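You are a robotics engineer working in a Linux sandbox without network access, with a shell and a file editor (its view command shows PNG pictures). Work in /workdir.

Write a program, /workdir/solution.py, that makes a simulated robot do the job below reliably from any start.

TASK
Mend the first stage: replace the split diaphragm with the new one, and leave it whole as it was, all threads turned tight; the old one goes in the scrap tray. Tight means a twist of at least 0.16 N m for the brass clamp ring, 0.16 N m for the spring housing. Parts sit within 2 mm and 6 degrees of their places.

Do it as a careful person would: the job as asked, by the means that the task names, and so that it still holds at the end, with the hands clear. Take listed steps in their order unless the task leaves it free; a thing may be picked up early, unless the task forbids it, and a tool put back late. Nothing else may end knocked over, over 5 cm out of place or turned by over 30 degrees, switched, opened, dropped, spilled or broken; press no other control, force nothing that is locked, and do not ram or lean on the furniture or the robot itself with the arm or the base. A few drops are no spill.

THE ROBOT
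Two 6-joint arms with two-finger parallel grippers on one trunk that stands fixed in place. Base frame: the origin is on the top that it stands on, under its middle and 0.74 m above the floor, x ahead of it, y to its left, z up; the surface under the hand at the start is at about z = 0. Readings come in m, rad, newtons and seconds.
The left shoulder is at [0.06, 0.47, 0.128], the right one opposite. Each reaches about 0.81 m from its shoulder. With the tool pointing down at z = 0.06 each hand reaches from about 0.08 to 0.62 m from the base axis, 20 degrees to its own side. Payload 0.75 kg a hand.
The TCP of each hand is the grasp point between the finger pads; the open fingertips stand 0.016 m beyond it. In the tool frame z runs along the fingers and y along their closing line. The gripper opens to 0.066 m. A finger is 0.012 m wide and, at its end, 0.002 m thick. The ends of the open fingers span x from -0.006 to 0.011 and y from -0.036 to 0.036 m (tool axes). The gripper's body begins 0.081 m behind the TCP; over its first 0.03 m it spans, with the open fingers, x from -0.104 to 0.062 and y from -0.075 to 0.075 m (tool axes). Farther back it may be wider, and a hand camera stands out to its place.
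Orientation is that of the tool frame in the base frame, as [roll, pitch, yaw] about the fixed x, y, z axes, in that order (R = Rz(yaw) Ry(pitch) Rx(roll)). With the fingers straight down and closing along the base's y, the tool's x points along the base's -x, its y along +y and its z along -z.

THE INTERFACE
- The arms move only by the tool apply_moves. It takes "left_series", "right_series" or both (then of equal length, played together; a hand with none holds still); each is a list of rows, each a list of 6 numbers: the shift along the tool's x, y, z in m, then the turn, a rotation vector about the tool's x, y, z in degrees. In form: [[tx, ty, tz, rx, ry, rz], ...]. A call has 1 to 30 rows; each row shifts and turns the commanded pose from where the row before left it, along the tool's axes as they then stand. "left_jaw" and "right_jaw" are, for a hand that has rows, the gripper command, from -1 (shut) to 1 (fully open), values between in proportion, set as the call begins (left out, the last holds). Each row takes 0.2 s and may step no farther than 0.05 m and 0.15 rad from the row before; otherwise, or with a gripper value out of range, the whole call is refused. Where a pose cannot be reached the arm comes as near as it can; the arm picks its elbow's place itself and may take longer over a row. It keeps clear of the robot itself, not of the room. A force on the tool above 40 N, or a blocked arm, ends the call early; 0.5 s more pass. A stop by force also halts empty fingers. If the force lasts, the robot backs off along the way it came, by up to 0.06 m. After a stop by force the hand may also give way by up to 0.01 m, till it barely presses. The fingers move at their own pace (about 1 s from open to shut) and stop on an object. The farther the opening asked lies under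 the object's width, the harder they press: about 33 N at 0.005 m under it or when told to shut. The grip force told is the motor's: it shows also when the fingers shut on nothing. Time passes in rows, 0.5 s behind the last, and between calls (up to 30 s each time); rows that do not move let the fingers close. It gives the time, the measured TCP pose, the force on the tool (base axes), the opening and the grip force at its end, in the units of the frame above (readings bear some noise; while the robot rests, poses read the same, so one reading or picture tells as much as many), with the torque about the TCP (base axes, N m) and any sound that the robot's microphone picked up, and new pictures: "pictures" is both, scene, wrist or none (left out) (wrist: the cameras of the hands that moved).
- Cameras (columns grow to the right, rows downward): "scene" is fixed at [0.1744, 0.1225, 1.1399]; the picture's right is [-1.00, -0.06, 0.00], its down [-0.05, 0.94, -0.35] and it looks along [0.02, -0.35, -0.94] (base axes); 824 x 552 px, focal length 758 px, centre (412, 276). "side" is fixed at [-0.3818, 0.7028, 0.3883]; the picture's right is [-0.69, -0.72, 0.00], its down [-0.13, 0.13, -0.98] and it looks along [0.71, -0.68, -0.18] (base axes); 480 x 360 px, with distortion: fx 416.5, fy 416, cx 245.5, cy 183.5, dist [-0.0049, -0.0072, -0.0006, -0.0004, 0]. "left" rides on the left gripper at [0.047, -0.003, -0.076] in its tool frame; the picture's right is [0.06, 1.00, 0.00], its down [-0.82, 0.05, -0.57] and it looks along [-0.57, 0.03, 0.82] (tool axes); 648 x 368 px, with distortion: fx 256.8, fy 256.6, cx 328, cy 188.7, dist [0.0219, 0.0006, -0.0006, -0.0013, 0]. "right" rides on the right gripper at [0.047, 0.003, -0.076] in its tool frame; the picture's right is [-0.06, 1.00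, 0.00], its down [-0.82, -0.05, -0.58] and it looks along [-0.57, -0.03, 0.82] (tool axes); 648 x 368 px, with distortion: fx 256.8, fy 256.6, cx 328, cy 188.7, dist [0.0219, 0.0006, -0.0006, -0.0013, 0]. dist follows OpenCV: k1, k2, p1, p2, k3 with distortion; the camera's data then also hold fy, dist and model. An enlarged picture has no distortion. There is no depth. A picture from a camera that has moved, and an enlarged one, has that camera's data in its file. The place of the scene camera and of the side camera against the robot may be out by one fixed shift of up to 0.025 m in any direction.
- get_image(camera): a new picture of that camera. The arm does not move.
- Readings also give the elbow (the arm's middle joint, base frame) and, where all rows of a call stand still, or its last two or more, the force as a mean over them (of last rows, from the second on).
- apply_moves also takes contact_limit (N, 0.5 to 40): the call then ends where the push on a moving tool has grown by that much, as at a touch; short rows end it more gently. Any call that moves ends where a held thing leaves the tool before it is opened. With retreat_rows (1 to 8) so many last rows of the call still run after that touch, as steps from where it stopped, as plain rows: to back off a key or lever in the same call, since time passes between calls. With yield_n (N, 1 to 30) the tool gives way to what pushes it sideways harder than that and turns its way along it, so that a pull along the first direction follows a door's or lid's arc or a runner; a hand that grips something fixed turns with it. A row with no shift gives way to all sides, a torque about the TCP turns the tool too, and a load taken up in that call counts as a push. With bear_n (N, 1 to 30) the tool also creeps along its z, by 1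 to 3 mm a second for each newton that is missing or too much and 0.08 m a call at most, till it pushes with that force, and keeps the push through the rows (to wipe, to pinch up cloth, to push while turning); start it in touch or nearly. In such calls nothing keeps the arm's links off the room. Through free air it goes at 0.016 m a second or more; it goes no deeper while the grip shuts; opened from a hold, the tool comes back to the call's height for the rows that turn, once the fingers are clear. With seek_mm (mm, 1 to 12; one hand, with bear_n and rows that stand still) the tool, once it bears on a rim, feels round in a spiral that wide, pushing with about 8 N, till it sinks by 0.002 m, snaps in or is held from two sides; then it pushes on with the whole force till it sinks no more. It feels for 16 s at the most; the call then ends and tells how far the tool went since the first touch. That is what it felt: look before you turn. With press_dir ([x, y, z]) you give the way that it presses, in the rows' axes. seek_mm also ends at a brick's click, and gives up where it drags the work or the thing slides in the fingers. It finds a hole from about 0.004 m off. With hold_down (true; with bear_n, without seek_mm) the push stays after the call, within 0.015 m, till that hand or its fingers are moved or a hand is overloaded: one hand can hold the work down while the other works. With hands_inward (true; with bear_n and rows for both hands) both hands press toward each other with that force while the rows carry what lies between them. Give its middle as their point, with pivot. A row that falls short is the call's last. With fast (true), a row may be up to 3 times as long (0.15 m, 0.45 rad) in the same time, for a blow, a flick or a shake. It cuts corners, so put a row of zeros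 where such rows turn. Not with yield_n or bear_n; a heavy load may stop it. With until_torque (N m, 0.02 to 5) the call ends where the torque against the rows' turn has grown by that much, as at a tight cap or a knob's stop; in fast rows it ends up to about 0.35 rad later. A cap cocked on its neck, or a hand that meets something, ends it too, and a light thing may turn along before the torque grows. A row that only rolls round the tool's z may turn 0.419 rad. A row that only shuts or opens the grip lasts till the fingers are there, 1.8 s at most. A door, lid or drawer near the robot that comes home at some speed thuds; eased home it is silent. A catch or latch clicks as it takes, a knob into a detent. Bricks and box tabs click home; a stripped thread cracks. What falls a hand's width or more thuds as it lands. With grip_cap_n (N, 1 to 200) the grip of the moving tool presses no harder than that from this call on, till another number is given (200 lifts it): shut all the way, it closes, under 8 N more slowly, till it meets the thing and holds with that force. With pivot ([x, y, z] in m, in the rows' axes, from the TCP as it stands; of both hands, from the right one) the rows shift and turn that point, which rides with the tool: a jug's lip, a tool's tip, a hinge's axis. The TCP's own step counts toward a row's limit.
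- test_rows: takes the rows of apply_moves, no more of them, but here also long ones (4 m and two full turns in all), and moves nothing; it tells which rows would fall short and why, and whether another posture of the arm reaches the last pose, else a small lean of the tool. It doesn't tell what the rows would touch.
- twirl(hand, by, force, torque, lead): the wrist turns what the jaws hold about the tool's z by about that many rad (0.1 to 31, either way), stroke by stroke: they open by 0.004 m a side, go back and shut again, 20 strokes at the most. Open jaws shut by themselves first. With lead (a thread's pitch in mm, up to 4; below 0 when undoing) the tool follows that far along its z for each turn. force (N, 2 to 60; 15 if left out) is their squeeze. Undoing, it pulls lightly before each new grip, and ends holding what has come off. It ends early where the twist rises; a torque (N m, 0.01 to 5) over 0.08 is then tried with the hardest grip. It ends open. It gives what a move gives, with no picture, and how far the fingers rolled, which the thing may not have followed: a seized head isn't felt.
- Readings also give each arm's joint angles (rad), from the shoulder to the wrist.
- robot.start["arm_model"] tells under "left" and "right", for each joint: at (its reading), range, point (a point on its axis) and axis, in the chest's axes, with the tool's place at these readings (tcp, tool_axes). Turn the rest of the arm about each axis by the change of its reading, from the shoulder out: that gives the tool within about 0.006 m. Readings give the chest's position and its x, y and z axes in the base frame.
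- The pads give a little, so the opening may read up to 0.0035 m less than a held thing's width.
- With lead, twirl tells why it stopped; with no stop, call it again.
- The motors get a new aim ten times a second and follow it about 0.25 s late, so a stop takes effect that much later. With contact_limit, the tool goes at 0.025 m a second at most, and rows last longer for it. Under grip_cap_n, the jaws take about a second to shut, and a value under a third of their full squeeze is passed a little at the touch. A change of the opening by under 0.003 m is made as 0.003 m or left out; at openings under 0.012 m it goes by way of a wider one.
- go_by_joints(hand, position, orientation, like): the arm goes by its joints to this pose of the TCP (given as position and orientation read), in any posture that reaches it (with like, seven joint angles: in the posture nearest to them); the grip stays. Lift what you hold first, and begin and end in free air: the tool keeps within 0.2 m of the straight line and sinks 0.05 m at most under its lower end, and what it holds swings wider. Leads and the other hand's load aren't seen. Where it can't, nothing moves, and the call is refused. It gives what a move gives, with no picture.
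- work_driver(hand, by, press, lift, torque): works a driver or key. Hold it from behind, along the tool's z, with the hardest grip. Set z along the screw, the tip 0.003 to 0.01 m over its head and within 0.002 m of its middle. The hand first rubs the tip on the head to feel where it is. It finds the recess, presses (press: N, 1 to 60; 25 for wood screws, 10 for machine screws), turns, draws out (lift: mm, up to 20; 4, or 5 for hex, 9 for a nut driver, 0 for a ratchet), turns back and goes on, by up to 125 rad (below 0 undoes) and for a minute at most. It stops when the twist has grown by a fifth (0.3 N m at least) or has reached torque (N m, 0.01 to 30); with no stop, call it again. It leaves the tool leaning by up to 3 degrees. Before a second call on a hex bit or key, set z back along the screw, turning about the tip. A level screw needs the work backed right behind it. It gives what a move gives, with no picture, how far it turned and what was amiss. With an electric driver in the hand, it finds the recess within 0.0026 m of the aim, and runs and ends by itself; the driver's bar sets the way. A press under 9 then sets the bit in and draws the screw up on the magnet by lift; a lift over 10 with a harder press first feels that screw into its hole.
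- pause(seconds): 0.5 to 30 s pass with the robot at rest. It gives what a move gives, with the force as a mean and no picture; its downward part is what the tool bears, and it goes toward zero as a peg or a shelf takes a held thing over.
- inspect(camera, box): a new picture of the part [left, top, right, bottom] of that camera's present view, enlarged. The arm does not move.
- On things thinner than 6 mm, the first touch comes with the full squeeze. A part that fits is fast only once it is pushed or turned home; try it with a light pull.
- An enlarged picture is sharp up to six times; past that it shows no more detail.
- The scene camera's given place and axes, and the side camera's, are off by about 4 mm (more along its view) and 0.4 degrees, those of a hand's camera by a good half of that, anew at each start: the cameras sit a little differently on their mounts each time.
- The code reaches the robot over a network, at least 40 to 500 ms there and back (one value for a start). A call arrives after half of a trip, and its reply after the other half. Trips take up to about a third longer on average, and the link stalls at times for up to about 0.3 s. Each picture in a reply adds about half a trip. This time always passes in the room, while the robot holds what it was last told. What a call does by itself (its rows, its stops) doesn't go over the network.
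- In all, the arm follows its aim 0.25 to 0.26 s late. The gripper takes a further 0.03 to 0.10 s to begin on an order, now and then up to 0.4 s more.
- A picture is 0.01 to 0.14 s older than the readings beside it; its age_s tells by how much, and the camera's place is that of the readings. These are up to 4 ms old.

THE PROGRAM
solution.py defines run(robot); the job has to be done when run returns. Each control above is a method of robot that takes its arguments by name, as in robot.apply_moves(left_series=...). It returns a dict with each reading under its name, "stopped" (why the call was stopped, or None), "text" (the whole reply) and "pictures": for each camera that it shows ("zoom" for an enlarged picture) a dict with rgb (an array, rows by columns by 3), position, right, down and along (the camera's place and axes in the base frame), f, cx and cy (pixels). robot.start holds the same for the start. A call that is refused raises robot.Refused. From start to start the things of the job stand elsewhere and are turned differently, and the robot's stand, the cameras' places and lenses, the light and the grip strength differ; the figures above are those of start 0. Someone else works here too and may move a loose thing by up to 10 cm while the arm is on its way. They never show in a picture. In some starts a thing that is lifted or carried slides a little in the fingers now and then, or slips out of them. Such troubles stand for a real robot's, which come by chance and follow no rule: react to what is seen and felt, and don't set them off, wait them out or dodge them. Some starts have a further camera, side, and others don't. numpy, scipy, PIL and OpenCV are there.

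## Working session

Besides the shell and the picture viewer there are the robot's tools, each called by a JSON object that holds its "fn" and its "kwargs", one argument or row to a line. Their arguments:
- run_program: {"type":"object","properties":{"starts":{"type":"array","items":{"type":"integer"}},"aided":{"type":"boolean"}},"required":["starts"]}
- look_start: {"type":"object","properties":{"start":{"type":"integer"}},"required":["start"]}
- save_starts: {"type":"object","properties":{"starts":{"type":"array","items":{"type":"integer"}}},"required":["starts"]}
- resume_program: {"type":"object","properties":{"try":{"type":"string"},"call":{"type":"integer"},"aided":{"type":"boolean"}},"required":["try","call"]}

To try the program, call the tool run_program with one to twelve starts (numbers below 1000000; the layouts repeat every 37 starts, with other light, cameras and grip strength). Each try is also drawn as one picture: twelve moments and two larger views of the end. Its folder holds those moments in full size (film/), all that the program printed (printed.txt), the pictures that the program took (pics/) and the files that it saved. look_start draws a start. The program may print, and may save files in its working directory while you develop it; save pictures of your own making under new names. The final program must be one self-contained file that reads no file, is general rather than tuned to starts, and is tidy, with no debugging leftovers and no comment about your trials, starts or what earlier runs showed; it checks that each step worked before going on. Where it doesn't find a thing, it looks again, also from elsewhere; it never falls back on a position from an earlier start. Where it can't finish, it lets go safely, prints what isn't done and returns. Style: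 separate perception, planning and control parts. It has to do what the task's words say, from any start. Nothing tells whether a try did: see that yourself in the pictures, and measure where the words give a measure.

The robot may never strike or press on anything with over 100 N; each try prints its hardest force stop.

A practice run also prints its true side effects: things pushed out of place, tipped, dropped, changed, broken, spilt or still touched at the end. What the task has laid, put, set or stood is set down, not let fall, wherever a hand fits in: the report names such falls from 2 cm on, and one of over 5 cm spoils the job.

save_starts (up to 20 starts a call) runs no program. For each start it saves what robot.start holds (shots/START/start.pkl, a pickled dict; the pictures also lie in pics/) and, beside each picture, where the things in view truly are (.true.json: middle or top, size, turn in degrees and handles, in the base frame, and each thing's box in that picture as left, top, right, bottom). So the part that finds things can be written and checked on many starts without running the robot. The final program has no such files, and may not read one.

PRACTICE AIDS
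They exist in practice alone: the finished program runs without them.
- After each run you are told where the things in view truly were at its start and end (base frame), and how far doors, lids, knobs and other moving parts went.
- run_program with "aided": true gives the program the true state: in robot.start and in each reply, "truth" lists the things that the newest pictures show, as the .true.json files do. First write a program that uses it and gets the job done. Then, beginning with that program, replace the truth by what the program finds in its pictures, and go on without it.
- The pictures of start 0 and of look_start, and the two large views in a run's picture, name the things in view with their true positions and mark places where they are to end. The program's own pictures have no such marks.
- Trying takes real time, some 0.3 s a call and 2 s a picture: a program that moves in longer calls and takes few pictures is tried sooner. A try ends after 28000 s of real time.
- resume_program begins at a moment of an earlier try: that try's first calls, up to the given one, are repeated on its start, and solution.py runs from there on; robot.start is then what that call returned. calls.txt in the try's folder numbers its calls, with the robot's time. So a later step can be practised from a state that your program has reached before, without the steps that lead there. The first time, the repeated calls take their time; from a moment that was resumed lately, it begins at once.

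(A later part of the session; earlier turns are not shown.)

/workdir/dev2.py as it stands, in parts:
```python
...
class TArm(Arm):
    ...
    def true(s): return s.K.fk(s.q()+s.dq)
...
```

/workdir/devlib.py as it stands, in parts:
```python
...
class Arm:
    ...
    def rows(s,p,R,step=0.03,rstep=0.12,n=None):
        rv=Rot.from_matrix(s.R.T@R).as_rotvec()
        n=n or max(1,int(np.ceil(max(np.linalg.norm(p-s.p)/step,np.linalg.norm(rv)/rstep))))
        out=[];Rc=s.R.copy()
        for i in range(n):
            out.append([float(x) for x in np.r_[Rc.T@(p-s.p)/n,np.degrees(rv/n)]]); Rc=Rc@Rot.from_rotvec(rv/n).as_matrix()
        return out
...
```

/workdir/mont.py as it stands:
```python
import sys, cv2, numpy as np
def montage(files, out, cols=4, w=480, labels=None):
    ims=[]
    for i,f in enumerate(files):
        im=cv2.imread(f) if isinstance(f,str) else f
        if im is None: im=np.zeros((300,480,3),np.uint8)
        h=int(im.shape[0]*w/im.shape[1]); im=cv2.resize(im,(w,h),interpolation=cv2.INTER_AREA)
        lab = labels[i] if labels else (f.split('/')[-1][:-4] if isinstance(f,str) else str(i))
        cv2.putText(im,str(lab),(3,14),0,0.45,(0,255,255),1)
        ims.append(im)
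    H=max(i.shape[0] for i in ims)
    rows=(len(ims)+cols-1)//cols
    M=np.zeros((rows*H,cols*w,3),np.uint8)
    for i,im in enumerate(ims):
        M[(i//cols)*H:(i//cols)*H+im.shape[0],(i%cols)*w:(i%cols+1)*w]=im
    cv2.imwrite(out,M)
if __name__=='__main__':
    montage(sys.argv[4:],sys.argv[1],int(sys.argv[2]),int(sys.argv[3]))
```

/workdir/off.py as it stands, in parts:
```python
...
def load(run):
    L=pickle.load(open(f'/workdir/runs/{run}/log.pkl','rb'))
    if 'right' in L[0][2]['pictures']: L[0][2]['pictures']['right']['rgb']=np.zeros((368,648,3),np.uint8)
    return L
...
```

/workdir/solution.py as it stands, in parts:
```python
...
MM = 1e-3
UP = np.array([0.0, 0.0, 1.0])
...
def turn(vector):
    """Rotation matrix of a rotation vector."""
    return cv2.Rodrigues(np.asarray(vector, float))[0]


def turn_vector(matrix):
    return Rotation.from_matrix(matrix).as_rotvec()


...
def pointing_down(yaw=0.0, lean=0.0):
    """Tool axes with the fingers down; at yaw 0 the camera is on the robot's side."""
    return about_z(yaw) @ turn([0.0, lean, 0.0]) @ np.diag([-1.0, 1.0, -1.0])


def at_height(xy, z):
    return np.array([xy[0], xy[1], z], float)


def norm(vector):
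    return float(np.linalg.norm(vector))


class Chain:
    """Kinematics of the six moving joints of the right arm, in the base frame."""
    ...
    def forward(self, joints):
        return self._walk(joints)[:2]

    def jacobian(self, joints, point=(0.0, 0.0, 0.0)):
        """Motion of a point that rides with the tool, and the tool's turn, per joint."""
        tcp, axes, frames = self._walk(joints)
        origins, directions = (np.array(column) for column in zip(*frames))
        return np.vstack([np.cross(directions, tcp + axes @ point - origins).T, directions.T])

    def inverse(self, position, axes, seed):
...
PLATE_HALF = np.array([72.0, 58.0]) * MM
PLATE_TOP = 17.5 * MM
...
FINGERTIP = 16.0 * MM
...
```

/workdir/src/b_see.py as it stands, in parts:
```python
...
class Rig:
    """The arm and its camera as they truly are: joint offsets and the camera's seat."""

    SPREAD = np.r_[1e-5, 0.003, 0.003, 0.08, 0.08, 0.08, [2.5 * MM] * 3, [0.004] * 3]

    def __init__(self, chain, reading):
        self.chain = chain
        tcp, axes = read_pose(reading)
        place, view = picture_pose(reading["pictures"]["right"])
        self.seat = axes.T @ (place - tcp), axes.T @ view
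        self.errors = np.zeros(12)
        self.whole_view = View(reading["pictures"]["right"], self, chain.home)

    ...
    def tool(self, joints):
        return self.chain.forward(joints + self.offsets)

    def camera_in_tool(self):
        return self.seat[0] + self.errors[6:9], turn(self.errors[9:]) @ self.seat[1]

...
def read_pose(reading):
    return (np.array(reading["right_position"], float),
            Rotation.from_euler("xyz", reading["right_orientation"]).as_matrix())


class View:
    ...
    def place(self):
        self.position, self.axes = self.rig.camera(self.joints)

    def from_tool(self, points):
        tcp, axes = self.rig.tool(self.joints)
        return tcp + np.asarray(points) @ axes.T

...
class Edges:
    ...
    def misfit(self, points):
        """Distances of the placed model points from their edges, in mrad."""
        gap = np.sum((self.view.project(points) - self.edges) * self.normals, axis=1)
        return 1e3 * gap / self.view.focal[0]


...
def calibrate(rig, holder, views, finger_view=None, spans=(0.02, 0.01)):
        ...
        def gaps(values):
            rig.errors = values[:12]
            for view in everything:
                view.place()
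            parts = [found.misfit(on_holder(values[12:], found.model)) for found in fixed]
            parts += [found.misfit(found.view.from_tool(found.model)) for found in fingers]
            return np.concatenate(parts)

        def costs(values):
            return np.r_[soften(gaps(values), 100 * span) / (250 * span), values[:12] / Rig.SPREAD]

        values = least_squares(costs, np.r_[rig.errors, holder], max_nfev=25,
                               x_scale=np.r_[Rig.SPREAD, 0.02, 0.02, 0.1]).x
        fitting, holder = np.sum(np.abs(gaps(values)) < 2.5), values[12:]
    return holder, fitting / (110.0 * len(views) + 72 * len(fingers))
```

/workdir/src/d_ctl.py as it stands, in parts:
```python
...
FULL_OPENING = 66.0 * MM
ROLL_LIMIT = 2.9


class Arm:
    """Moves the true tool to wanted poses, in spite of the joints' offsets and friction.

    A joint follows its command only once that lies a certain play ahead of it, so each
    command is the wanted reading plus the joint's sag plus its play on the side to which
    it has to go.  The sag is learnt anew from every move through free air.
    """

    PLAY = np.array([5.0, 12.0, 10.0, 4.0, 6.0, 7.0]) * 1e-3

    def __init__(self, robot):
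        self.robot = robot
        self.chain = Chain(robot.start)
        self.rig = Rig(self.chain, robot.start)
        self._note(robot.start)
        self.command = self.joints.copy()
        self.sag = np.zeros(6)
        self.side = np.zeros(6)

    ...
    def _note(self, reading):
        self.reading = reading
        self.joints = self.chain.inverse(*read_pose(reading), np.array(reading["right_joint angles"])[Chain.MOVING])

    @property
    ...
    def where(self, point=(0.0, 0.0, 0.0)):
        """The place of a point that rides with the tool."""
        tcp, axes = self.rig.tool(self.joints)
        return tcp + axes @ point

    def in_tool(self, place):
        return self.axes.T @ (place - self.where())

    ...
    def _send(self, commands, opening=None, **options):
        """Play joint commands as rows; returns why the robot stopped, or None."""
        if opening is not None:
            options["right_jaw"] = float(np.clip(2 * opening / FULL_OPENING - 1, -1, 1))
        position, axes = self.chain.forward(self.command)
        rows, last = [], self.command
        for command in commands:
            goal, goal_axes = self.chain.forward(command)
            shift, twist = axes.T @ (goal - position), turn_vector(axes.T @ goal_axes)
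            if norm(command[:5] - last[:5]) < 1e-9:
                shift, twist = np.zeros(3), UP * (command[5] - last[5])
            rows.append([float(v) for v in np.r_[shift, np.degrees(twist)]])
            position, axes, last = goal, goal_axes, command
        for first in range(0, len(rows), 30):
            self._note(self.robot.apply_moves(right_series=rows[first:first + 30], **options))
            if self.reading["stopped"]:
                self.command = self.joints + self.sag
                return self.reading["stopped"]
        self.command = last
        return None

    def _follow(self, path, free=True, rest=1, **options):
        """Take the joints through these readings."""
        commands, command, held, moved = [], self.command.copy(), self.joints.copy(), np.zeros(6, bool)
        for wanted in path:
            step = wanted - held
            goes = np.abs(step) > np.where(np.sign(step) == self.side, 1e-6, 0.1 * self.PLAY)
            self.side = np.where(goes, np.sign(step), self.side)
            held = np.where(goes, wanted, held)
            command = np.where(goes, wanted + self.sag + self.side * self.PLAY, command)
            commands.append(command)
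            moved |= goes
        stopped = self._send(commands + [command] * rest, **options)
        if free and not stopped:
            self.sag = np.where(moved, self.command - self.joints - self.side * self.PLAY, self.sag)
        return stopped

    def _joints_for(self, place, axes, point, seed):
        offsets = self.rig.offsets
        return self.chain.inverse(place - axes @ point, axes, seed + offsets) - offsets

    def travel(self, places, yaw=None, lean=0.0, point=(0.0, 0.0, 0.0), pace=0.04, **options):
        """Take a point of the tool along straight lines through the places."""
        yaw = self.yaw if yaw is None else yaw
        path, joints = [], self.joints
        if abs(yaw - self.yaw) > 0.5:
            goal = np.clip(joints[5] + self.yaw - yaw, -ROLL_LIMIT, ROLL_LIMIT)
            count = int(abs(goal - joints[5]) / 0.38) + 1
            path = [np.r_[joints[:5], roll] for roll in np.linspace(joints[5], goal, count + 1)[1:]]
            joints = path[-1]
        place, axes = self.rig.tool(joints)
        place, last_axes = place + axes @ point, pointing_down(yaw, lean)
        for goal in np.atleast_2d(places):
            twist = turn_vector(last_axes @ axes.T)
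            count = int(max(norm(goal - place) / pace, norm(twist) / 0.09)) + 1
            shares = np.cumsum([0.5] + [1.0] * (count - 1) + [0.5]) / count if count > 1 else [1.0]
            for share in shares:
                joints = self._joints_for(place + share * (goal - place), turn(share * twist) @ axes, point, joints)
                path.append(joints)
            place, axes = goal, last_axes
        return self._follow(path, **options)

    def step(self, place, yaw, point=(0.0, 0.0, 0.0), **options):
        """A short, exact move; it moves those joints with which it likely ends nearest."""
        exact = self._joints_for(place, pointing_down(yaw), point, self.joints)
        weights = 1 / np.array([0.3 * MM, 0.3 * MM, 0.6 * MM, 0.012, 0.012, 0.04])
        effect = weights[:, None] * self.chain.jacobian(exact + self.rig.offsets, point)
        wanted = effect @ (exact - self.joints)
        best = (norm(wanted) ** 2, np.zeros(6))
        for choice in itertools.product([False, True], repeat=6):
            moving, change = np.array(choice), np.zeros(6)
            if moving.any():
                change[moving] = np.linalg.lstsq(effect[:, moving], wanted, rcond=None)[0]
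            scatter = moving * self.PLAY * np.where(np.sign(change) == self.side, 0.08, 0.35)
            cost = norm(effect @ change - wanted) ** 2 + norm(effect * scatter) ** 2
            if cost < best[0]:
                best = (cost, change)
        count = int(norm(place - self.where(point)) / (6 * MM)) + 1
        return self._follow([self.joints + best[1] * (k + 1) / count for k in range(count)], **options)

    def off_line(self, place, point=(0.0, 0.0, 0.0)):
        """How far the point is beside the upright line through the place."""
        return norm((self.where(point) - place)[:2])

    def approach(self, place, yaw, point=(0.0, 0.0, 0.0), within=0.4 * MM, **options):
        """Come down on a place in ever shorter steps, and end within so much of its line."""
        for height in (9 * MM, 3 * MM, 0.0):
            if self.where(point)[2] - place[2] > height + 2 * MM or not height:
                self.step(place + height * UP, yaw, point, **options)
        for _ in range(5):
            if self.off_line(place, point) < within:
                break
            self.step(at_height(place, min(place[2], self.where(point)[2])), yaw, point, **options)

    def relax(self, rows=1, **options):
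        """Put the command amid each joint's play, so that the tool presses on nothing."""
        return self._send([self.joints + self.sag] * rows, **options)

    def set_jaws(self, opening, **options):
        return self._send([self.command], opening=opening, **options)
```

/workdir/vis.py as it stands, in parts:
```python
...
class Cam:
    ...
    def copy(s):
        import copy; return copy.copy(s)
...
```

```bash
cd /workdir; python3 - <<'E'
s=open('src/b_see.py').read()
s=s.replace('''    """The arm and its camera as they truly are: joint offsets and the camera's seat."""

    SPREAD = np.r_[1e-5, 0.003, 0.003, 0.08, 0.08, 0.08, [2.5 * MM] * 3, [0.004] * 3]
''','''    """The arm and its camera as they truly are.

    The errors are six joint offsets, the camera's shift and turn on its seat, and a lift.
    """

    SPREAD = np.r_[1e-5, 0.004, 0.004, 0.08, 0.08, 0.08, [2.5 * MM] * 3, [0.004] * 3, 1.5 * MM]
''')
s=s.replace("self.errors = np.zeros(12)","self.errors = np.zeros(13)")
s=s.replace("""        return self.chain.forward(joints + self.offsets)
""","""        tcp, axes = self.chain.forward(joints + self.offsets)
        return tcp + self.errors[12] * UP, axes

    def joints_for(self, tcp, axes, seed):
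        return self.chain.inverse(tcp - self.errors[12] * UP, axes, seed + self.offsets) - self.offsets
""")
s=s.replace("turn(self.errors[9:])","turn(self.errors[9:12])")
s=s.replace("values[:12]","values[:13]").replace("values[12:]","values[13:]")
s=s.replace("parts += [found.misfit(found.view.from_tool(found.model)) for found in fingers]","parts += [found.misfit(found.view.from_tool(found.model)) for found in fingers] * 2")
s=s.replace("+ 72 * len(fingers))","+ 144 * len(fingers))")
open('src/b_see.py','w').write(s)

s=open('src/d_ctl.py').read()
s=s.replace("[5.0, 12.0, 10.0, 4.0, 6.0, 7.0]","[2.5, 15.0, 5.5, 2.5, 5.5, 4.0]")
s=s.replace('''        self.joints = self.chain.inverse(*read_pose(reading), np.array(reading["right_joint angles"])[Chain.MOVING])
''','''        angles = np.array(reading["right_joint angles"], float)[Chain.MOVING]
        tcp, axes = read_pose(reading)
        halfway = turn(turn_vector(self.chain.forward(angles)[1] @ axes.T) / 2) @ axes
        self.joints = self.chain.inverse(tcp, halfway, angles)
''')
a=s.index("        for first in range(0, len(rows), 30):"); b=s.index("    def travel(")
s=s[:a]+'''        for first in range(0, len(rows), 30):
            self._note(self.robot.apply_moves(right_series=rows[first:first + 30], **options))
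            stopped = self.reading["stopped"] or ("out of reach" if "out of reach" in self.reading["text"] else None)
            if stopped:
                self.command = self.joints + self.sag
                return stopped
        self.command = last
        return None

    def _learn(self, before, pushed):
        """After a free move: a joint that was pushed along trails by just its play."""
        lag = self.command - self.joints - self.sag
        moved = pushed & ((self.joints - before) * self.side > 0.0015)
        self.sag += lag - np.where(moved, self.side * self.PLAY, np.clip(lag, -self.PLAY, self.PLAY))

    def _follow(self, path, free=True, rest=1, **options):
        """Take the joints through these readings."""
        commands, command, held, pushed = [], self.command.copy(), self.joints.copy(), np.zeros(6, bool)
        before = held
        for wanted in path:
            step = wanted - held
            goes = np.abs(step) > np.where(np.sign(step) == self.side, 1e-6, 0.1 * self.PLAY)
            before = np.where(goes & (np.sign(step) != self.side), held, before)
            self.side = np.where(goes, np.sign(step), self.side)
            held = np.where(goes, wanted, held)
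            command = np.where(goes, wanted + self.sag + self.side * self.PLAY, command)
            commands.append(command)
            pushed |= goes
        stopped = self._send(commands + [command] * rest, **options)
        if free and not stopped:
            self._learn(before, pushed)
        return stopped

'''+s[b:]
s=s.replace("self._joints_for(place + share * (goal - place), turn(share * twist) @ axes, point, joints)","self.rig.joints_for(place + share * (goal - place) - between @ point, between, joints)")
s=s.replace("""            for share in shares:
""","""            for share in shares:
                between = turn(share * twist) @ axes
""")
a=s.index("    def step("); b=s.index("    def off_line(")
s=s[:a]+'''    def step(self, place, point=(0.0, 0.0, 0.0), free=True, **options):
        """A short, exact move: the plain shift that, by the joints' play, ends nearest."""
        effect = self.chain.jacobian(self.joints + self.rig.offsets, point)
        glide = np.linalg.inv(self.chain.jacobian(self.command))[:, :3]
        lag = self.command - self.joints - self.sag
        wanted = np.r_[place - self.where(point), turn_vector(pointing_down(self.yaw) @ self.axes.T)]
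        weights = 1 / np.array([0.3 * MM, 0.3 * MM, 0.8 * MM, 0.02, 0.02, 1.0])
        reversal = 0.3 * self.PLAY * np.linalg.norm(weights[:, None] * effect, axis=0)
        shift = wanted[:3]
        for size in (8 * MM, 2.5 * MM, 0.6 * MM):
            shifts = shift + size * self.LATTICE
            ahead = lag + shifts @ glide.T
            moves = ahead - np.clip(ahead, -self.PLAY, self.PLAY)
            costs = (np.sum(((moves @ effect.T - wanted) * weights) ** 2, axis=1)
                     + (moves * self.side < 0) @ reversal ** 2 + np.sum((shifts - wanted[:3]) ** 2, axis=1) / (10 * MM) ** 2)
            shift, move = shifts[costs.argmin()], moves[costs.argmin()]
        before = self.joints
        self.side = np.where(move != 0, np.sign(move), self.side)
        stopped = self.shift(shift, **options)
        if free and not stopped:
            self._learn(before, move != 0)
        return stopped

    def shift(self, shift, **options):
        """Shift the command as it is, without turning it."""
        position, axes = self.chain.forward(self.command)
        count = int(norm(shift) / (3 * MM)) + 1
        commands = [self.chain.inverse(position + shift * (k + 1) / count, axes, self.command) for k in range(count)]
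        return self._send(commands + commands[-1:], **options)

'''+s[b:]
a=s.index("    def approach("); b=s.index("    def relax(")
s=s[:a]+'''    def approach(self, place, point=(0.0, 0.0, 0.0), within=0.4 * MM, **options):
        """Come down on a place in ever shorter steps, and end within so much of its line."""
        for height in (10 * MM, 5 * MM, 2 * MM):
            if self.where(point)[2] - place[2] > height + 2 * MM:
                self.step(place + height * UP, point, **options)
        for _ in range(6):
            if self.off_line(place, point) < within and self.where(point)[2] < place[2] + 0.8 * MM:
                break
            self.step(at_height(place, min(place[2], self.where(point)[2])), point, **options)

    def roll(self, angle, rise=0.0, pace=0.38, **options):
        """Turn the tool about its own axis, and let it rise meanwhile."""
        count = int(abs(angle) / pace) + 1
        row = [0.0, 0.0, float(-rise / count), 0.0, 0.0, float(np.degrees(angle / count))]
        position, axes = self.chain.forward(self.command)
        self._note(self.robot.apply_moves(right_series=[row] * count, **options))
        self.command = self.chain.inverse(position - rise * axes[:, 2], axes, self.command)
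        self.command[5] = self.joints[5] + self.sag[5] if self.reading["stopped"] else self.command[5] + angle
        return self.reading["stopped"]

'''+s[b:]
s=s.replace('''* 1e-3

    def __init__(self, robot):''','''* 1e-3
    LATTICE = np.array(list(itertools.product(np.linspace(-1, 1, 17), repeat=3)))

    def __init__(self, robot):''')
open('src/d_ctl.py','w').write(s)
E
cat > e11.py <<'E'
def main(r):
    a=Arm(r); r._arm=a; a.rig.errors[3:5]=0.03
    a.travel([0.27,-0.32,0.25],0.0); a.travel([0.22,-0.16,0.2],0.0)
    rng=np.random.default_rng(0); D=[]
    for i in range(8):
        p=np.array([rng.uniform(0.21,0.26),rng.uniform(-0.2,-0.14),rng.uniform(0.09,0.11)])
        a.travel([p+0.045*UP,p+0.022*UP],0); n=r.n; e0=(a.where()-p)*1e3
        a.approach(p); e1=(a.where()-p)*1e3; n=r.n-n; t=np.degrees(turn_vector(a.axes@pointing_down().T))
        a.step(p-0.003*UP); e3=(a.where()-p)*1e3
        a.relax(3); e2=(a.where()-p)*1e3
        a.travel(p+0.005*UP,0); e4=(a.where()-p)*1e3
        print('servo',n,e0.round(1),e1.round(1),e3.round(1),e2.round(1),e4.round(1),t.round(1)); D.append(np.r_[n,e0,e1,e3,e2,e4,t])
    pickle.dump(D,open('D.pkl','wb'))
E
cat src/[a-d]_*.py src/z_dev.py e11.py > solution.py; python3 -c "import solution"
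```

```text
(no output)
```

{"fn": "run_program", "kwargs": {
  "starts": [0,1,9],
  "aided": true
}}

```text
start 0: the program ran to its end; ended at 100 s after 83 calls; force stops 0; side effects: none; picture: runs/014_start0/film.png
truly, at the start (base frame, m): first stage body middle [0.273, -0.318, 0.045], turned -115.0 degrees; new diaphragm middle [0.281, -0.492, 0.023], turned -112.0 degrees; spring housing middle [0.273, -0.318, 0.108], turned -115.0 degrees; reducer scrap top [0.303, -0.118, 0.004], turned -102.0 degrees; orange towel middle [0.248, 0.31, 0.019], its own corners [[0.218, 0.262, 0.003], [0.162, 0.346, 0.003], [0.197, 0.359, 0.04], [0.371, 0.225, 0.003]], 36% lying open; first stage leaflet middle [0.485, -0.27, 0.133], turned -87.0 degrees; new part board middle [0.278, -0.49, 0.009], turned -112.0 degrees
truly, at the end (base frame, m): first stage body middle [0.273, -0.318, 0.045], turned -115.0 degrees; new diaphragm middle [0.281, -0.492, 0.023], turned -112.0 degrees; spring housing middle [0.273, -0.318, 0.108], turned -115.0 degrees; reducer scrap top [0.303, -0.118, 0.004], turned -102.0 degrees; scrap tray middle [0.303, -0.118, 0.011], turned -102.0 degrees; first stage leaflet middle [0.485, -0.27, 0.133], turned -87.0 degrees; orange towel middle [0.248, 0.31, 0.019], its own corners [[0.218, 0.262, 0.003], [0.162, 0.346, 0.003], [0.197, 0.359, 0.04], [0.371, 0.225, 0.003]], 36% lying open; new part board middle [0.278, -0.49, 0.009], turned -112.0 degrees

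start 1: the program ran to its end; ended at 90 s after 72 calls; force stops 0; side effects: none; picture: runs/014_start1/film.png
truly, at the start (base frame, m): first stage body middle [0.291, -0.348, 0.045], turned -81.0 degrees; new diaphragm middle [0.314, -0.532, 0.023], turned -89.0 degrees; spring housing middle [0.291, -0.348, 0.108], turned -81.0 degrees; reducer scrap top [0.319, -0.114, 0.004], turned -79.0 degrees; first stage leaflet middle [0.508, -0.288, 0.133], turned -93.0 degrees; orange towel middle [0.247, 0.31, 0.019], its own corners [[0.218, 0.262, 0.003], [0.162, 0.346, 0.003], [0.197, 0.359, 0.04], [0.371, 0.226, 0.003]], 36% lying open; scrap tray middle [0.319, -0.114, 0.011], turned -79.0 degrees; new part board middle [0.31, -0.532, 0.009], turned -89.0 degrees
truly, at the end (base frame, m): first stage body middle [0.291, -0.348, 0.045], turned -81.0 degrees; new diaphragm middle [0.314, -0.532, 0.023], turned -89.0 degrees; spring housing middle [0.291, -0.348, 0.108], turned -81.0 degrees; reducer scrap top [0.319, -0.114, 0.004], turned -79.0 degrees; scrap tray middle [0.319, -0.114, 0.011], turned -79.0 degrees; first stage leaflet middle [0.508, -0.288, 0.133], turned -93.0 degrees; orange towel middle [0.247, 0.31, 0.019], its own corners [[0.218, 0.262, 0.003], [0.162, 0.346, 0.003], [0.197, 0.359, 0.04], [0.371, 0.226, 0.003]], 36% lying open; new part board middle [0.31, -0.532, 0.009], turned -89.0 degrees

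start 9: the program ran to its end; ended at 93 s after 74 calls; force stops 0; side effects: none; picture: runs/014_start9/film.png
truly, at the start (base frame, m): first stage body middle [0.283, -0.315, 0.045], turned -127.0 degrees; new diaphragm middle [0.312, -0.487, 0.023], turned -98.0 degrees; spring housing middle [0.283, -0.315, 0.108], turned -127.0 degrees; reducer scrap top [0.332, -0.103, 0.004], turned -80.0 degrees; first stage leaflet middle [0.503, -0.316, 0.133], turned -91.0 degrees; new part board middle [0.308, -0.487, 0.009], turned -98.0 degrees; orange towel middle [0.248, 0.31, 0.019], its own corners [[0.218, 0.262, 0.003], [0.162, 0.346, 0.003], [0.197, 0.359, 0.04], [0.371, 0.225, 0.003]], 36% lying open; scrap tray middle [0.332, -0.103, 0.011], turned -80.0 degrees
truly, at the end (base frame, m): first stage body middle [0.283, -0.315, 0.045], turned -127.0 degrees; new diaphragm middle [0.312, -0.487, 0.023], turned -98.0 degrees; spring housing middle [0.283, -0.315, 0.108], turned -127.0 degrees; reducer scrap top [0.332, -0.103, 0.004], turned -80.0 degrees; scrap tray middle [0.332, -0.103, 0.011], turned -80.0 degrees; orange towel middle [0.248, 0.31, 0.019], its own corners [[0.218, 0.262, 0.003], [0.162, 0.346, 0.003], [0.197, 0.359, 0.04], [0.371, 0.225, 0.003]], 36% lying open; first stage leaflet middle [0.503, -0.316, 0.133], turned -91.0 degrees; new part board middle [0.308, -0.487, 0.009], turned -98.0 degrees
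```

```bash
cd /workdir; cat runs/014_start*/out.txt
```

```text
servo 4 [ 1.7  2.3 24.2] [-0.2  0.   0. ] [-0.1 -0.2 -3. ] [ 0.4 -0.5 -3.2] [-0.6 -2.   4. ] [ 0.  -0.1 -0. ]
servo 7 [-0.2  2.1 22.8] [-0.1 -0.1 -3.5] [-0.2 -0.2 -3.7] [-0.1 -0.3 -3.8] [ 0.4 -1.6  3.8] [ 0.2  0.2 -0.4]
servo 6 [ 0.2  2.7 23.2] [-0.  -0.3 -0.8] [-0.  -0.4 -2.6] [ 0.2 -0.5 -2.7] [-0.5 -2.8  3. ] [ 0.6 -0.2 -0. ]
servo 6 [ 0.8  2.1 23.9] [-0.1 -0.3 -2.5] [-0.2 -0.4 -2.8] [ 0.3 -0.5 -3.4] [ 0.1 -1.2  3.1] [ 0.2  0.2 -0.2]
servo 9 [-0.2  3.3 24.5] [ 0.4  0.2 -1. ] [ 0.9  0.9 -2.1] [ 0.9  0.7 -2.4] [-2.6 -1.8  4.2] [ 0.5 -0.3  0. ]
servo 5 [ 2.2  2.1 21.8] [-0.2 -0.2 -1.2] [ 0.4  0.3 -3. ] [ 0.5 -0.6 -2.9] [-1.3 -1.6  3.2] [ 0.1  0.1 -0.2]
servo 7 [ 1.2  1.5 23.6] [ 0.  -0.4 -3.5] [ 0.4 -0.1 -3.9] [ 0.9 -0.7 -4.2] [-0.9 -2.7  4.5] [ 0.3 -0.1 -0.1]
servo 5 [ 1.1  2.3 23.6] [ 0.  -0.1 -0.3] [ 0.5 -0.9 -3.4] [ 0.5 -1.1 -3.6] [-0.2 -2.6  4.2] [0.1 0.1 0. ]
servo 6 [ 0.2 -1.6 25. ] [ 0.3 -0.2 -1.1] [-0.9 -0.1 -3.8] [-1.5 -0.6 -3.7] [-1.8 -2.4  4.1] [ 0.4 -0.3 -0.3]
servo 5 [ 0.5  0.9 22. ] [-0.3  0.2 -0.1] [ 1.2  0.5 -2.4] [ 0.8 -0.5 -2.3] [-1.2 -2.9  2.6] [-0.  -0.5 -0.5]
servo 6 [ 1.3  1.8 24. ] [-0.3  0.1 -3. ] [-0.3 -0.1 -3.3] [ 0.2 -0.4 -3.3] [ 0.3 -0.7  3.8] [ 0.3 -0.3 -0.1]
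servo 4 [ 1.2  1.6 22.8] [-0.1 -0.2 -0.1] [ 0.2 -0.2 -3.4] [ 0.2 -0.6 -3.5] [-0.6 -1.2  2.1] [ 0.   0.2 -0.1]
servo 4 [ 1.6  1.1 23.8] [-0.1  0.  -0.6] [-0.   0.  -3.1] [-0.2  0.  -2.9] [-0.9 -1.8  4.6] [ 0.  -0.5 -0.1]
servo 4 [ 1.1  0.9 22.2] [ 0.1 -0.2 -0.3] [ 0.2 -0.2 -2.9] [-0.4 -1.  -2.5] [-1.4 -1.3  4.2] [ 0.1 -0.5 -0.2]
servo 4 [ 0.3  1.  23.3] [-0.1 -0.3 -0.3] [ 0.1 -0.  -2.5] [ 0.5 -0.4 -2.6] [-0.2 -1.7  2.8] [ 0.7 -0.1 -0. ]
servo 5 [ 1.5  0.9 24.2] [ 0.  -0.2 -1.6] [-0.1 -0.6 -3. ] [-0.4 -0.5 -3. ] [-1.  -0.4  2.2] [ 0.1 -0.4  0. ]
servo 4 [ 1.5 -2.1 23.6] [ 0.2 -0.2 -0.3] [-0.  -0.5 -3.4] [-0.1 -0.7 -3.4] [-1.4 -1.8  4. ] [ 0.3  0.1 -0. ]
servo 5 [-2.   3.8 19.6] [ 0.2  0.3 -0.4] [-0.3 -0.5 -3.4] [ 0.1 -0.8 -3.5] [ 0.  -1.2  3.7] [ 0.2 -0.  -0.3]
servo 6 [-1.6  0.6 23. ] [ 0.2  0.1 -0. ] [ 0.8  0.  -2.2] [ 1.5 -0.8 -2.3] [-0.5 -2.5  2.2] [-0.1  0.2 -0.1]
servo 5 [ 0.7  1.  26.6] [ 0.2 -0.   0.1] [-0.7 -0.2 -3.6] [-0.8 -0.3 -3.9] [-1.5 -1.8  1. ] [ 0.3 -0.4  0.2]
servo 4 [ 0.2  2.1 24.8] [-0.1  0.2 -0.5] [ 0.   0.3 -2.7] [-0.1  0.1 -2.9] [-0.6 -1.   2.1] [ 0.3 -0.5  0.1]
servo 4 [ 0.6  1.5 22.2] [ 0.1 -0.  -1. ] [-0.2 -0.1 -2.1] [-0.3 -0.2 -2.2] [-1.4 -1.4  3.3] [-0.4 -0.1 -0.1]
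servo 8 [ 1.3  1.8 24.7] [-0.   0.1 -1.5] [-0.2 -0.7 -3.5] [-0.3 -0.8 -3.7] [-0.9 -2.5  4.2] [-0.1  0.1 -0.1]
servo 4 [ 0.1  2.6 23.5] [ 0.3 -0.1 -0.1] [ 0.2 -0.5 -3. ] [ 0.4 -0.4 -2.9] [-0.3 -1.   2.3] [ 0.5  0.1 -0. ]
```

```bash
cd /workdir; python3 - <<'E'
s=open('src/d_ctl.py').read()
s=s.replace("[2.5, 15.0, 5.5, 2.5, 5.5, 4.0]","[2.5, 15.0, 8.5, 2.5, 5.5, 4.0]")
s=s.replace('''def step(self, place, point=(0.0, 0.0, 0.0), free=True, **options):
        """A short, exact move: the plain shift that, by the joints' play, ends nearest."""
        effect = self.chain.jacobian(self.joints + self.rig.offsets, point)
''','''def step(self, place, point, leeway=EXACT, free=True, **options):
        """A short, exact move: the plain shift that, by the joints' play, ends nearest.

        The leeway tells, along each of the tool's axes, how large a miss is all right.
        """
        scale = np.zeros((5, 6))
        scale[:3, :3], scale[3:, 3:5] = self.axes.T / np.array(leeway)[:, None], np.eye(2) / 0.025
        effect = scale @ self.chain.jacobian(self.joints + self.rig.offsets, point)
''')
a=s.index("        wanted = np.r_[place - self.where(point)"); b=s.index("            shift, move = shifts[costs")
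s=s[:a]+'''        shift = straight = place - self.where(point)
        wanted = scale @ np.r_[straight, turn_vector(pointing_down(self.yaw) @ self.axes.T)]
        reversal = (0.25 * self.PLAY * np.linalg.norm(effect, axis=0)) ** 2
        for size in (8 * MM, 2.5 * MM, 0.6 * MM):
            shifts = shift + size * self.LATTICE
            ahead = lag + shifts @ glide.T
            moves = ahead - np.clip(ahead, -self.PLAY, self.PLAY)
            costs = (np.sum((moves @ effect.T - wanted) ** 2, axis=1) + (moves * self.side < 0) @ reversal
                     + np.sum((shifts - straight) ** 2, axis=1) / (10 * MM) ** 2)
'''+s[b:]
a=s.index("    def off_line("); b=s.index("    def roll(")
s=s[:a]+'''    def is_at(self, place, point, leeway):
        return bool(np.all(np.abs(self.in_tool(place) - point) < leeway))

    def approach(self, place, point, leeway=EXACT, **options):
        """Come down on a place in ever shorter steps; tells whether it got within the leeway."""
        for height in (10 * MM, 5 * MM, 2 * MM):
            if self.where(point)[2] - place[2] > height + 2 * MM:
                self.step(place + height * UP, point, **options)
        for _ in range(4):
            if self.is_at(place, point, leeway):
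                return True
            self.step(place, point, leeway, **options)
        return self.is_at(place, point, leeway)

'''+s[b:]
s=s.replace("ROLL_LIMIT = 2.9\n","ROLL_LIMIT = 2.88\nEXACT = (0.35 * MM, 0.35 * MM, 1.0 * MM)\n")
s=s.replace('''    def set_jaws(''','''    def can_reach(self, tcp, yaw):
        """Ask the robot whether the tool can come down on this place."""
        position, axes = self.chain.forward(self.command)
        rows = []
        for height in (0.12, 0.06, 0.0):
            goal, goal_axes = self.chain.forward(self.rig.joints_for(tcp + height * UP, pointing_down(yaw), self.joints))
            rows.append([float(v) for v in np.r_[axes.T @ (goal - position), np.degrees(turn_vector(axes.T @ goal_axes))]])
            position, axes = goal, goal_axes
        return "fall short" not in self.robot.test_rows(right_series=rows)["text"]

    def set_jaws(''')
open('src/d_ctl.py','w').write(s)
E
cat > src/c_plan.py <<'E'

# =============================================================================
# Planning
# =============================================================================

@dataclass(frozen=True)
class Part:
    """A part of the first stage.  Heights are those of its underside over the table."""
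    name: str
    radius: float
    height: float
    seat: float          # where it sits when all is put together
    entry: float         # where, coming down, it begins to go into or over what is below
    below: float         # the top of what is below it
    width: float         # between the fingers
    hold: float          # fingertips over its underside
    pitch: float = 0.0   # of its thread

    @property
    def grip_point(self):
        """Its underside's middle in the tool frame: on the roll axis if it is to be turned."""
        return np.array([0.7 * MM if self.pitch else 3.9 * MM, 0.0, FINGERTIP + self.hold])


def part(name, *millimetres):
    return Part(name, *(value * MM for value in millimetres))


DIAPHRAGM = part("diaphragm", 13, 13, 85, 90, 90, 8, 7.7)
THRUST_RING = part("thrust ring", 12.5, 8, 88, 90, 98, 25, 4.0)
CLAMP_RING = part("clamp ring", 19, 18, 82, 90, 98, 38, 3.0, 1.5)
PAD = part("spring pad", 8.5, 18, 94, 100, 100, 10, 10.5)
SPRING = part("spring with its guide", 10, 36, 102, 112, 112, 18, 4.0)
HOUSING = part("spring housing", 24, 71.3, 72, 82, 138, 48, 14.0, 1.5)
STACK = [HOUSING, SPRING, PAD, CLAMP_RING, THRUST_RING]

# The hand as boxes, each from a height over the fingertips up: height, tool x from, to, half y.
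HAND = np.array([(0, -12, 16, 40), (20, -16, 22, 55), (45, -25, 30, 70),
                 (65, -30, 70, 78), (93, -107, 70, 78)]) * MM
TRAY_RADIUS, TRAY_RIM, TRAY_FLOOR = 66 * MM, 23 * MM, 4 * MM


@dataclass
class Obstacle:
    place: np.ndarray
    radius: float
    height: float


def hand_clearance(place, yaw, tip_height, obstacles):
    """The least level distance between the hand over this place and the obstacles."""
    least, axes = 1.0, pointing_down(yaw)
    for obstacle in obstacles:
        x, y, _ = axes.T @ at_height(obstacle.place[:2] - place[:2], 0.0)
        for start, back, front, half in HAND:
            if tip_height + start < obstacle.height + 5 * MM:
                least = min(least, np.hypot(max(back - x, x - front, 0), max(abs(y) - half, 0)) - obstacle.radius)
    return least


def radial_yaw(chain, place):
    """The yaw at which the fingers close across the arm, the way in which it moves most exactly."""
    away = place[:2] - chain.points[0][:2]
    return float(np.arctan2(away[1], away[0]))


def fixed_obstacles(chain, holder):
    return [Obstacle(holder[:2], 26 * MM, 0.145), Obstacle(holder[:2], 70 * MM, 0.075),
            Obstacle(holder[:2], norm(PLATE_HALF), PLATE_TOP),
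            Obstacle(chain.points[0][:2], 0.105, 0.12), Obstacle(np.zeros(2), 0.09, 0.4)]


def parking_spots(chain, holder, thing, obstacles, taken):
    """Spots where a part can stand and be taken again, nearest to the holder first.

    taken maps the other parts to their spots, which have to stay within the hand's reach.
    """
    others = [Obstacle(spot, other.radius, other.height) for other, spot in taken.items()]
    grid = [np.array([x, y]) for x in np.arange(0.12, 0.30, 0.01) for y in np.arange(-0.28, 0.0, 0.01)]
    for spot in sorted(grid, key=lambda xy: norm(xy - holder[:2])):
        itself = [Obstacle(spot, thing.radius, thing.height)]
        if (all(norm(spot - o.place[:2]) > thing.radius + o.radius + 12 * MM for o in obstacles + others)
                and hand_clearance(spot, radial_yaw(chain, spot), thing.hold, obstacles + others) > 10 * MM
                and all(hand_clearance(place, radial_yaw(chain, place), other.hold, itself) > 10 * MM
                        for other, place in taken.items())):
            yield spot

E
cat > t8.py <<'E'
from off import *
import json
im=np.full((900,1500,3),255,np.uint8)
for k,s in enumerate((0,6,7,8,13,16,15,19)):
    st=pickle.load(open(f'shots/{s}/start.pkl','rb')); ch=Chain(st)
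    T={}
    for f in glob.glob(f'shots/{s}/pics/*.true.json'):
        d=json.load(open(f)); d=d if isinstance(d,list) else d.get('things',d)
        for t in d: T[t['name']]=t
    h=np.array(T['first stage body']['centre']); tr=np.array(T['reducer scrap']['top'][:2])
    ob=fixed_obstacles(ch,h)+[Obstacle(tr,TRAY_RADIUS,TRAY_RIM)]; taken={}; t=time.time()
    for p in (SPRING,THRUST_RING,PAD,CLAMP_RING,HOUSING):
        sp=next(parking_spots(ch,h,p,ob,taken),None)
        if sp is not None: taken[p]=sp
    print(s,{p.name[:8]:v.round(2).tolist() for p,v in taken.items()},round(time.time()-t,1))
E
python3 t8.py
```

```text
0 {'spring w': [0.12, -0.27], 'thrust r': [0.14, -0.21], 'spring p': [0.16, -0.17], 'clamp ri': [0.17, -0.13], 'spring h': [0.2, -0.06]} 0.1
6 {'spring w': [0.13, -0.24], 'thrust r': [0.15, -0.18], 'spring p': [0.18, -0.14], 'clamp ri': [0.17, -0.09], 'spring h': [0.22, -0.03]} 0.1
7 {'spring w': [0.12, -0.25], 'thrust r': [0.13, -0.2], 'spring p': [0.15, -0.16], 'clamp ri': [0.17, -0.12], 'spring h': [0.22, -0.06]} 0.1
8 {'spring w': [0.12, -0.26], 'thrust r': [0.13, -0.21], 'spring p': [0.18, -0.14], 'clamp ri': [0.18, -0.09], 'spring h': [0.25, -0.03]} 0.1
13 {'spring w': [0.12, -0.28], 'thrust r': [0.14, -0.23], 'spring p': [0.23, -0.17], 'clamp ri': [0.17, -0.19], 'spring h': [0.19, -0.07]} 0.1
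16 {'spring w': [0.13, -0.26], 'thrust r': [0.15, -0.2], 'spring p': [0.18, -0.16], 'clamp ri': [0.17, -0.11], 'spring h': [0.23, -0.05]} 0.1
15 {'spring w': [0.15, -0.25], 'thrust r': [0.17, -0.2], 'spring p': [0.12, -0.28], 'clamp ri': [0.24, -0.15], 'spring h': [0.23, -0.07]} 0.1
19 {'spring w': [0.13, -0.27], 'thrust r': [0.15, -0.21], 'spring p': [0.18, -0.17], 'clamp ri': [0.18, -0.12], 'spring h': [0.22, -0.06]} 0.1
```

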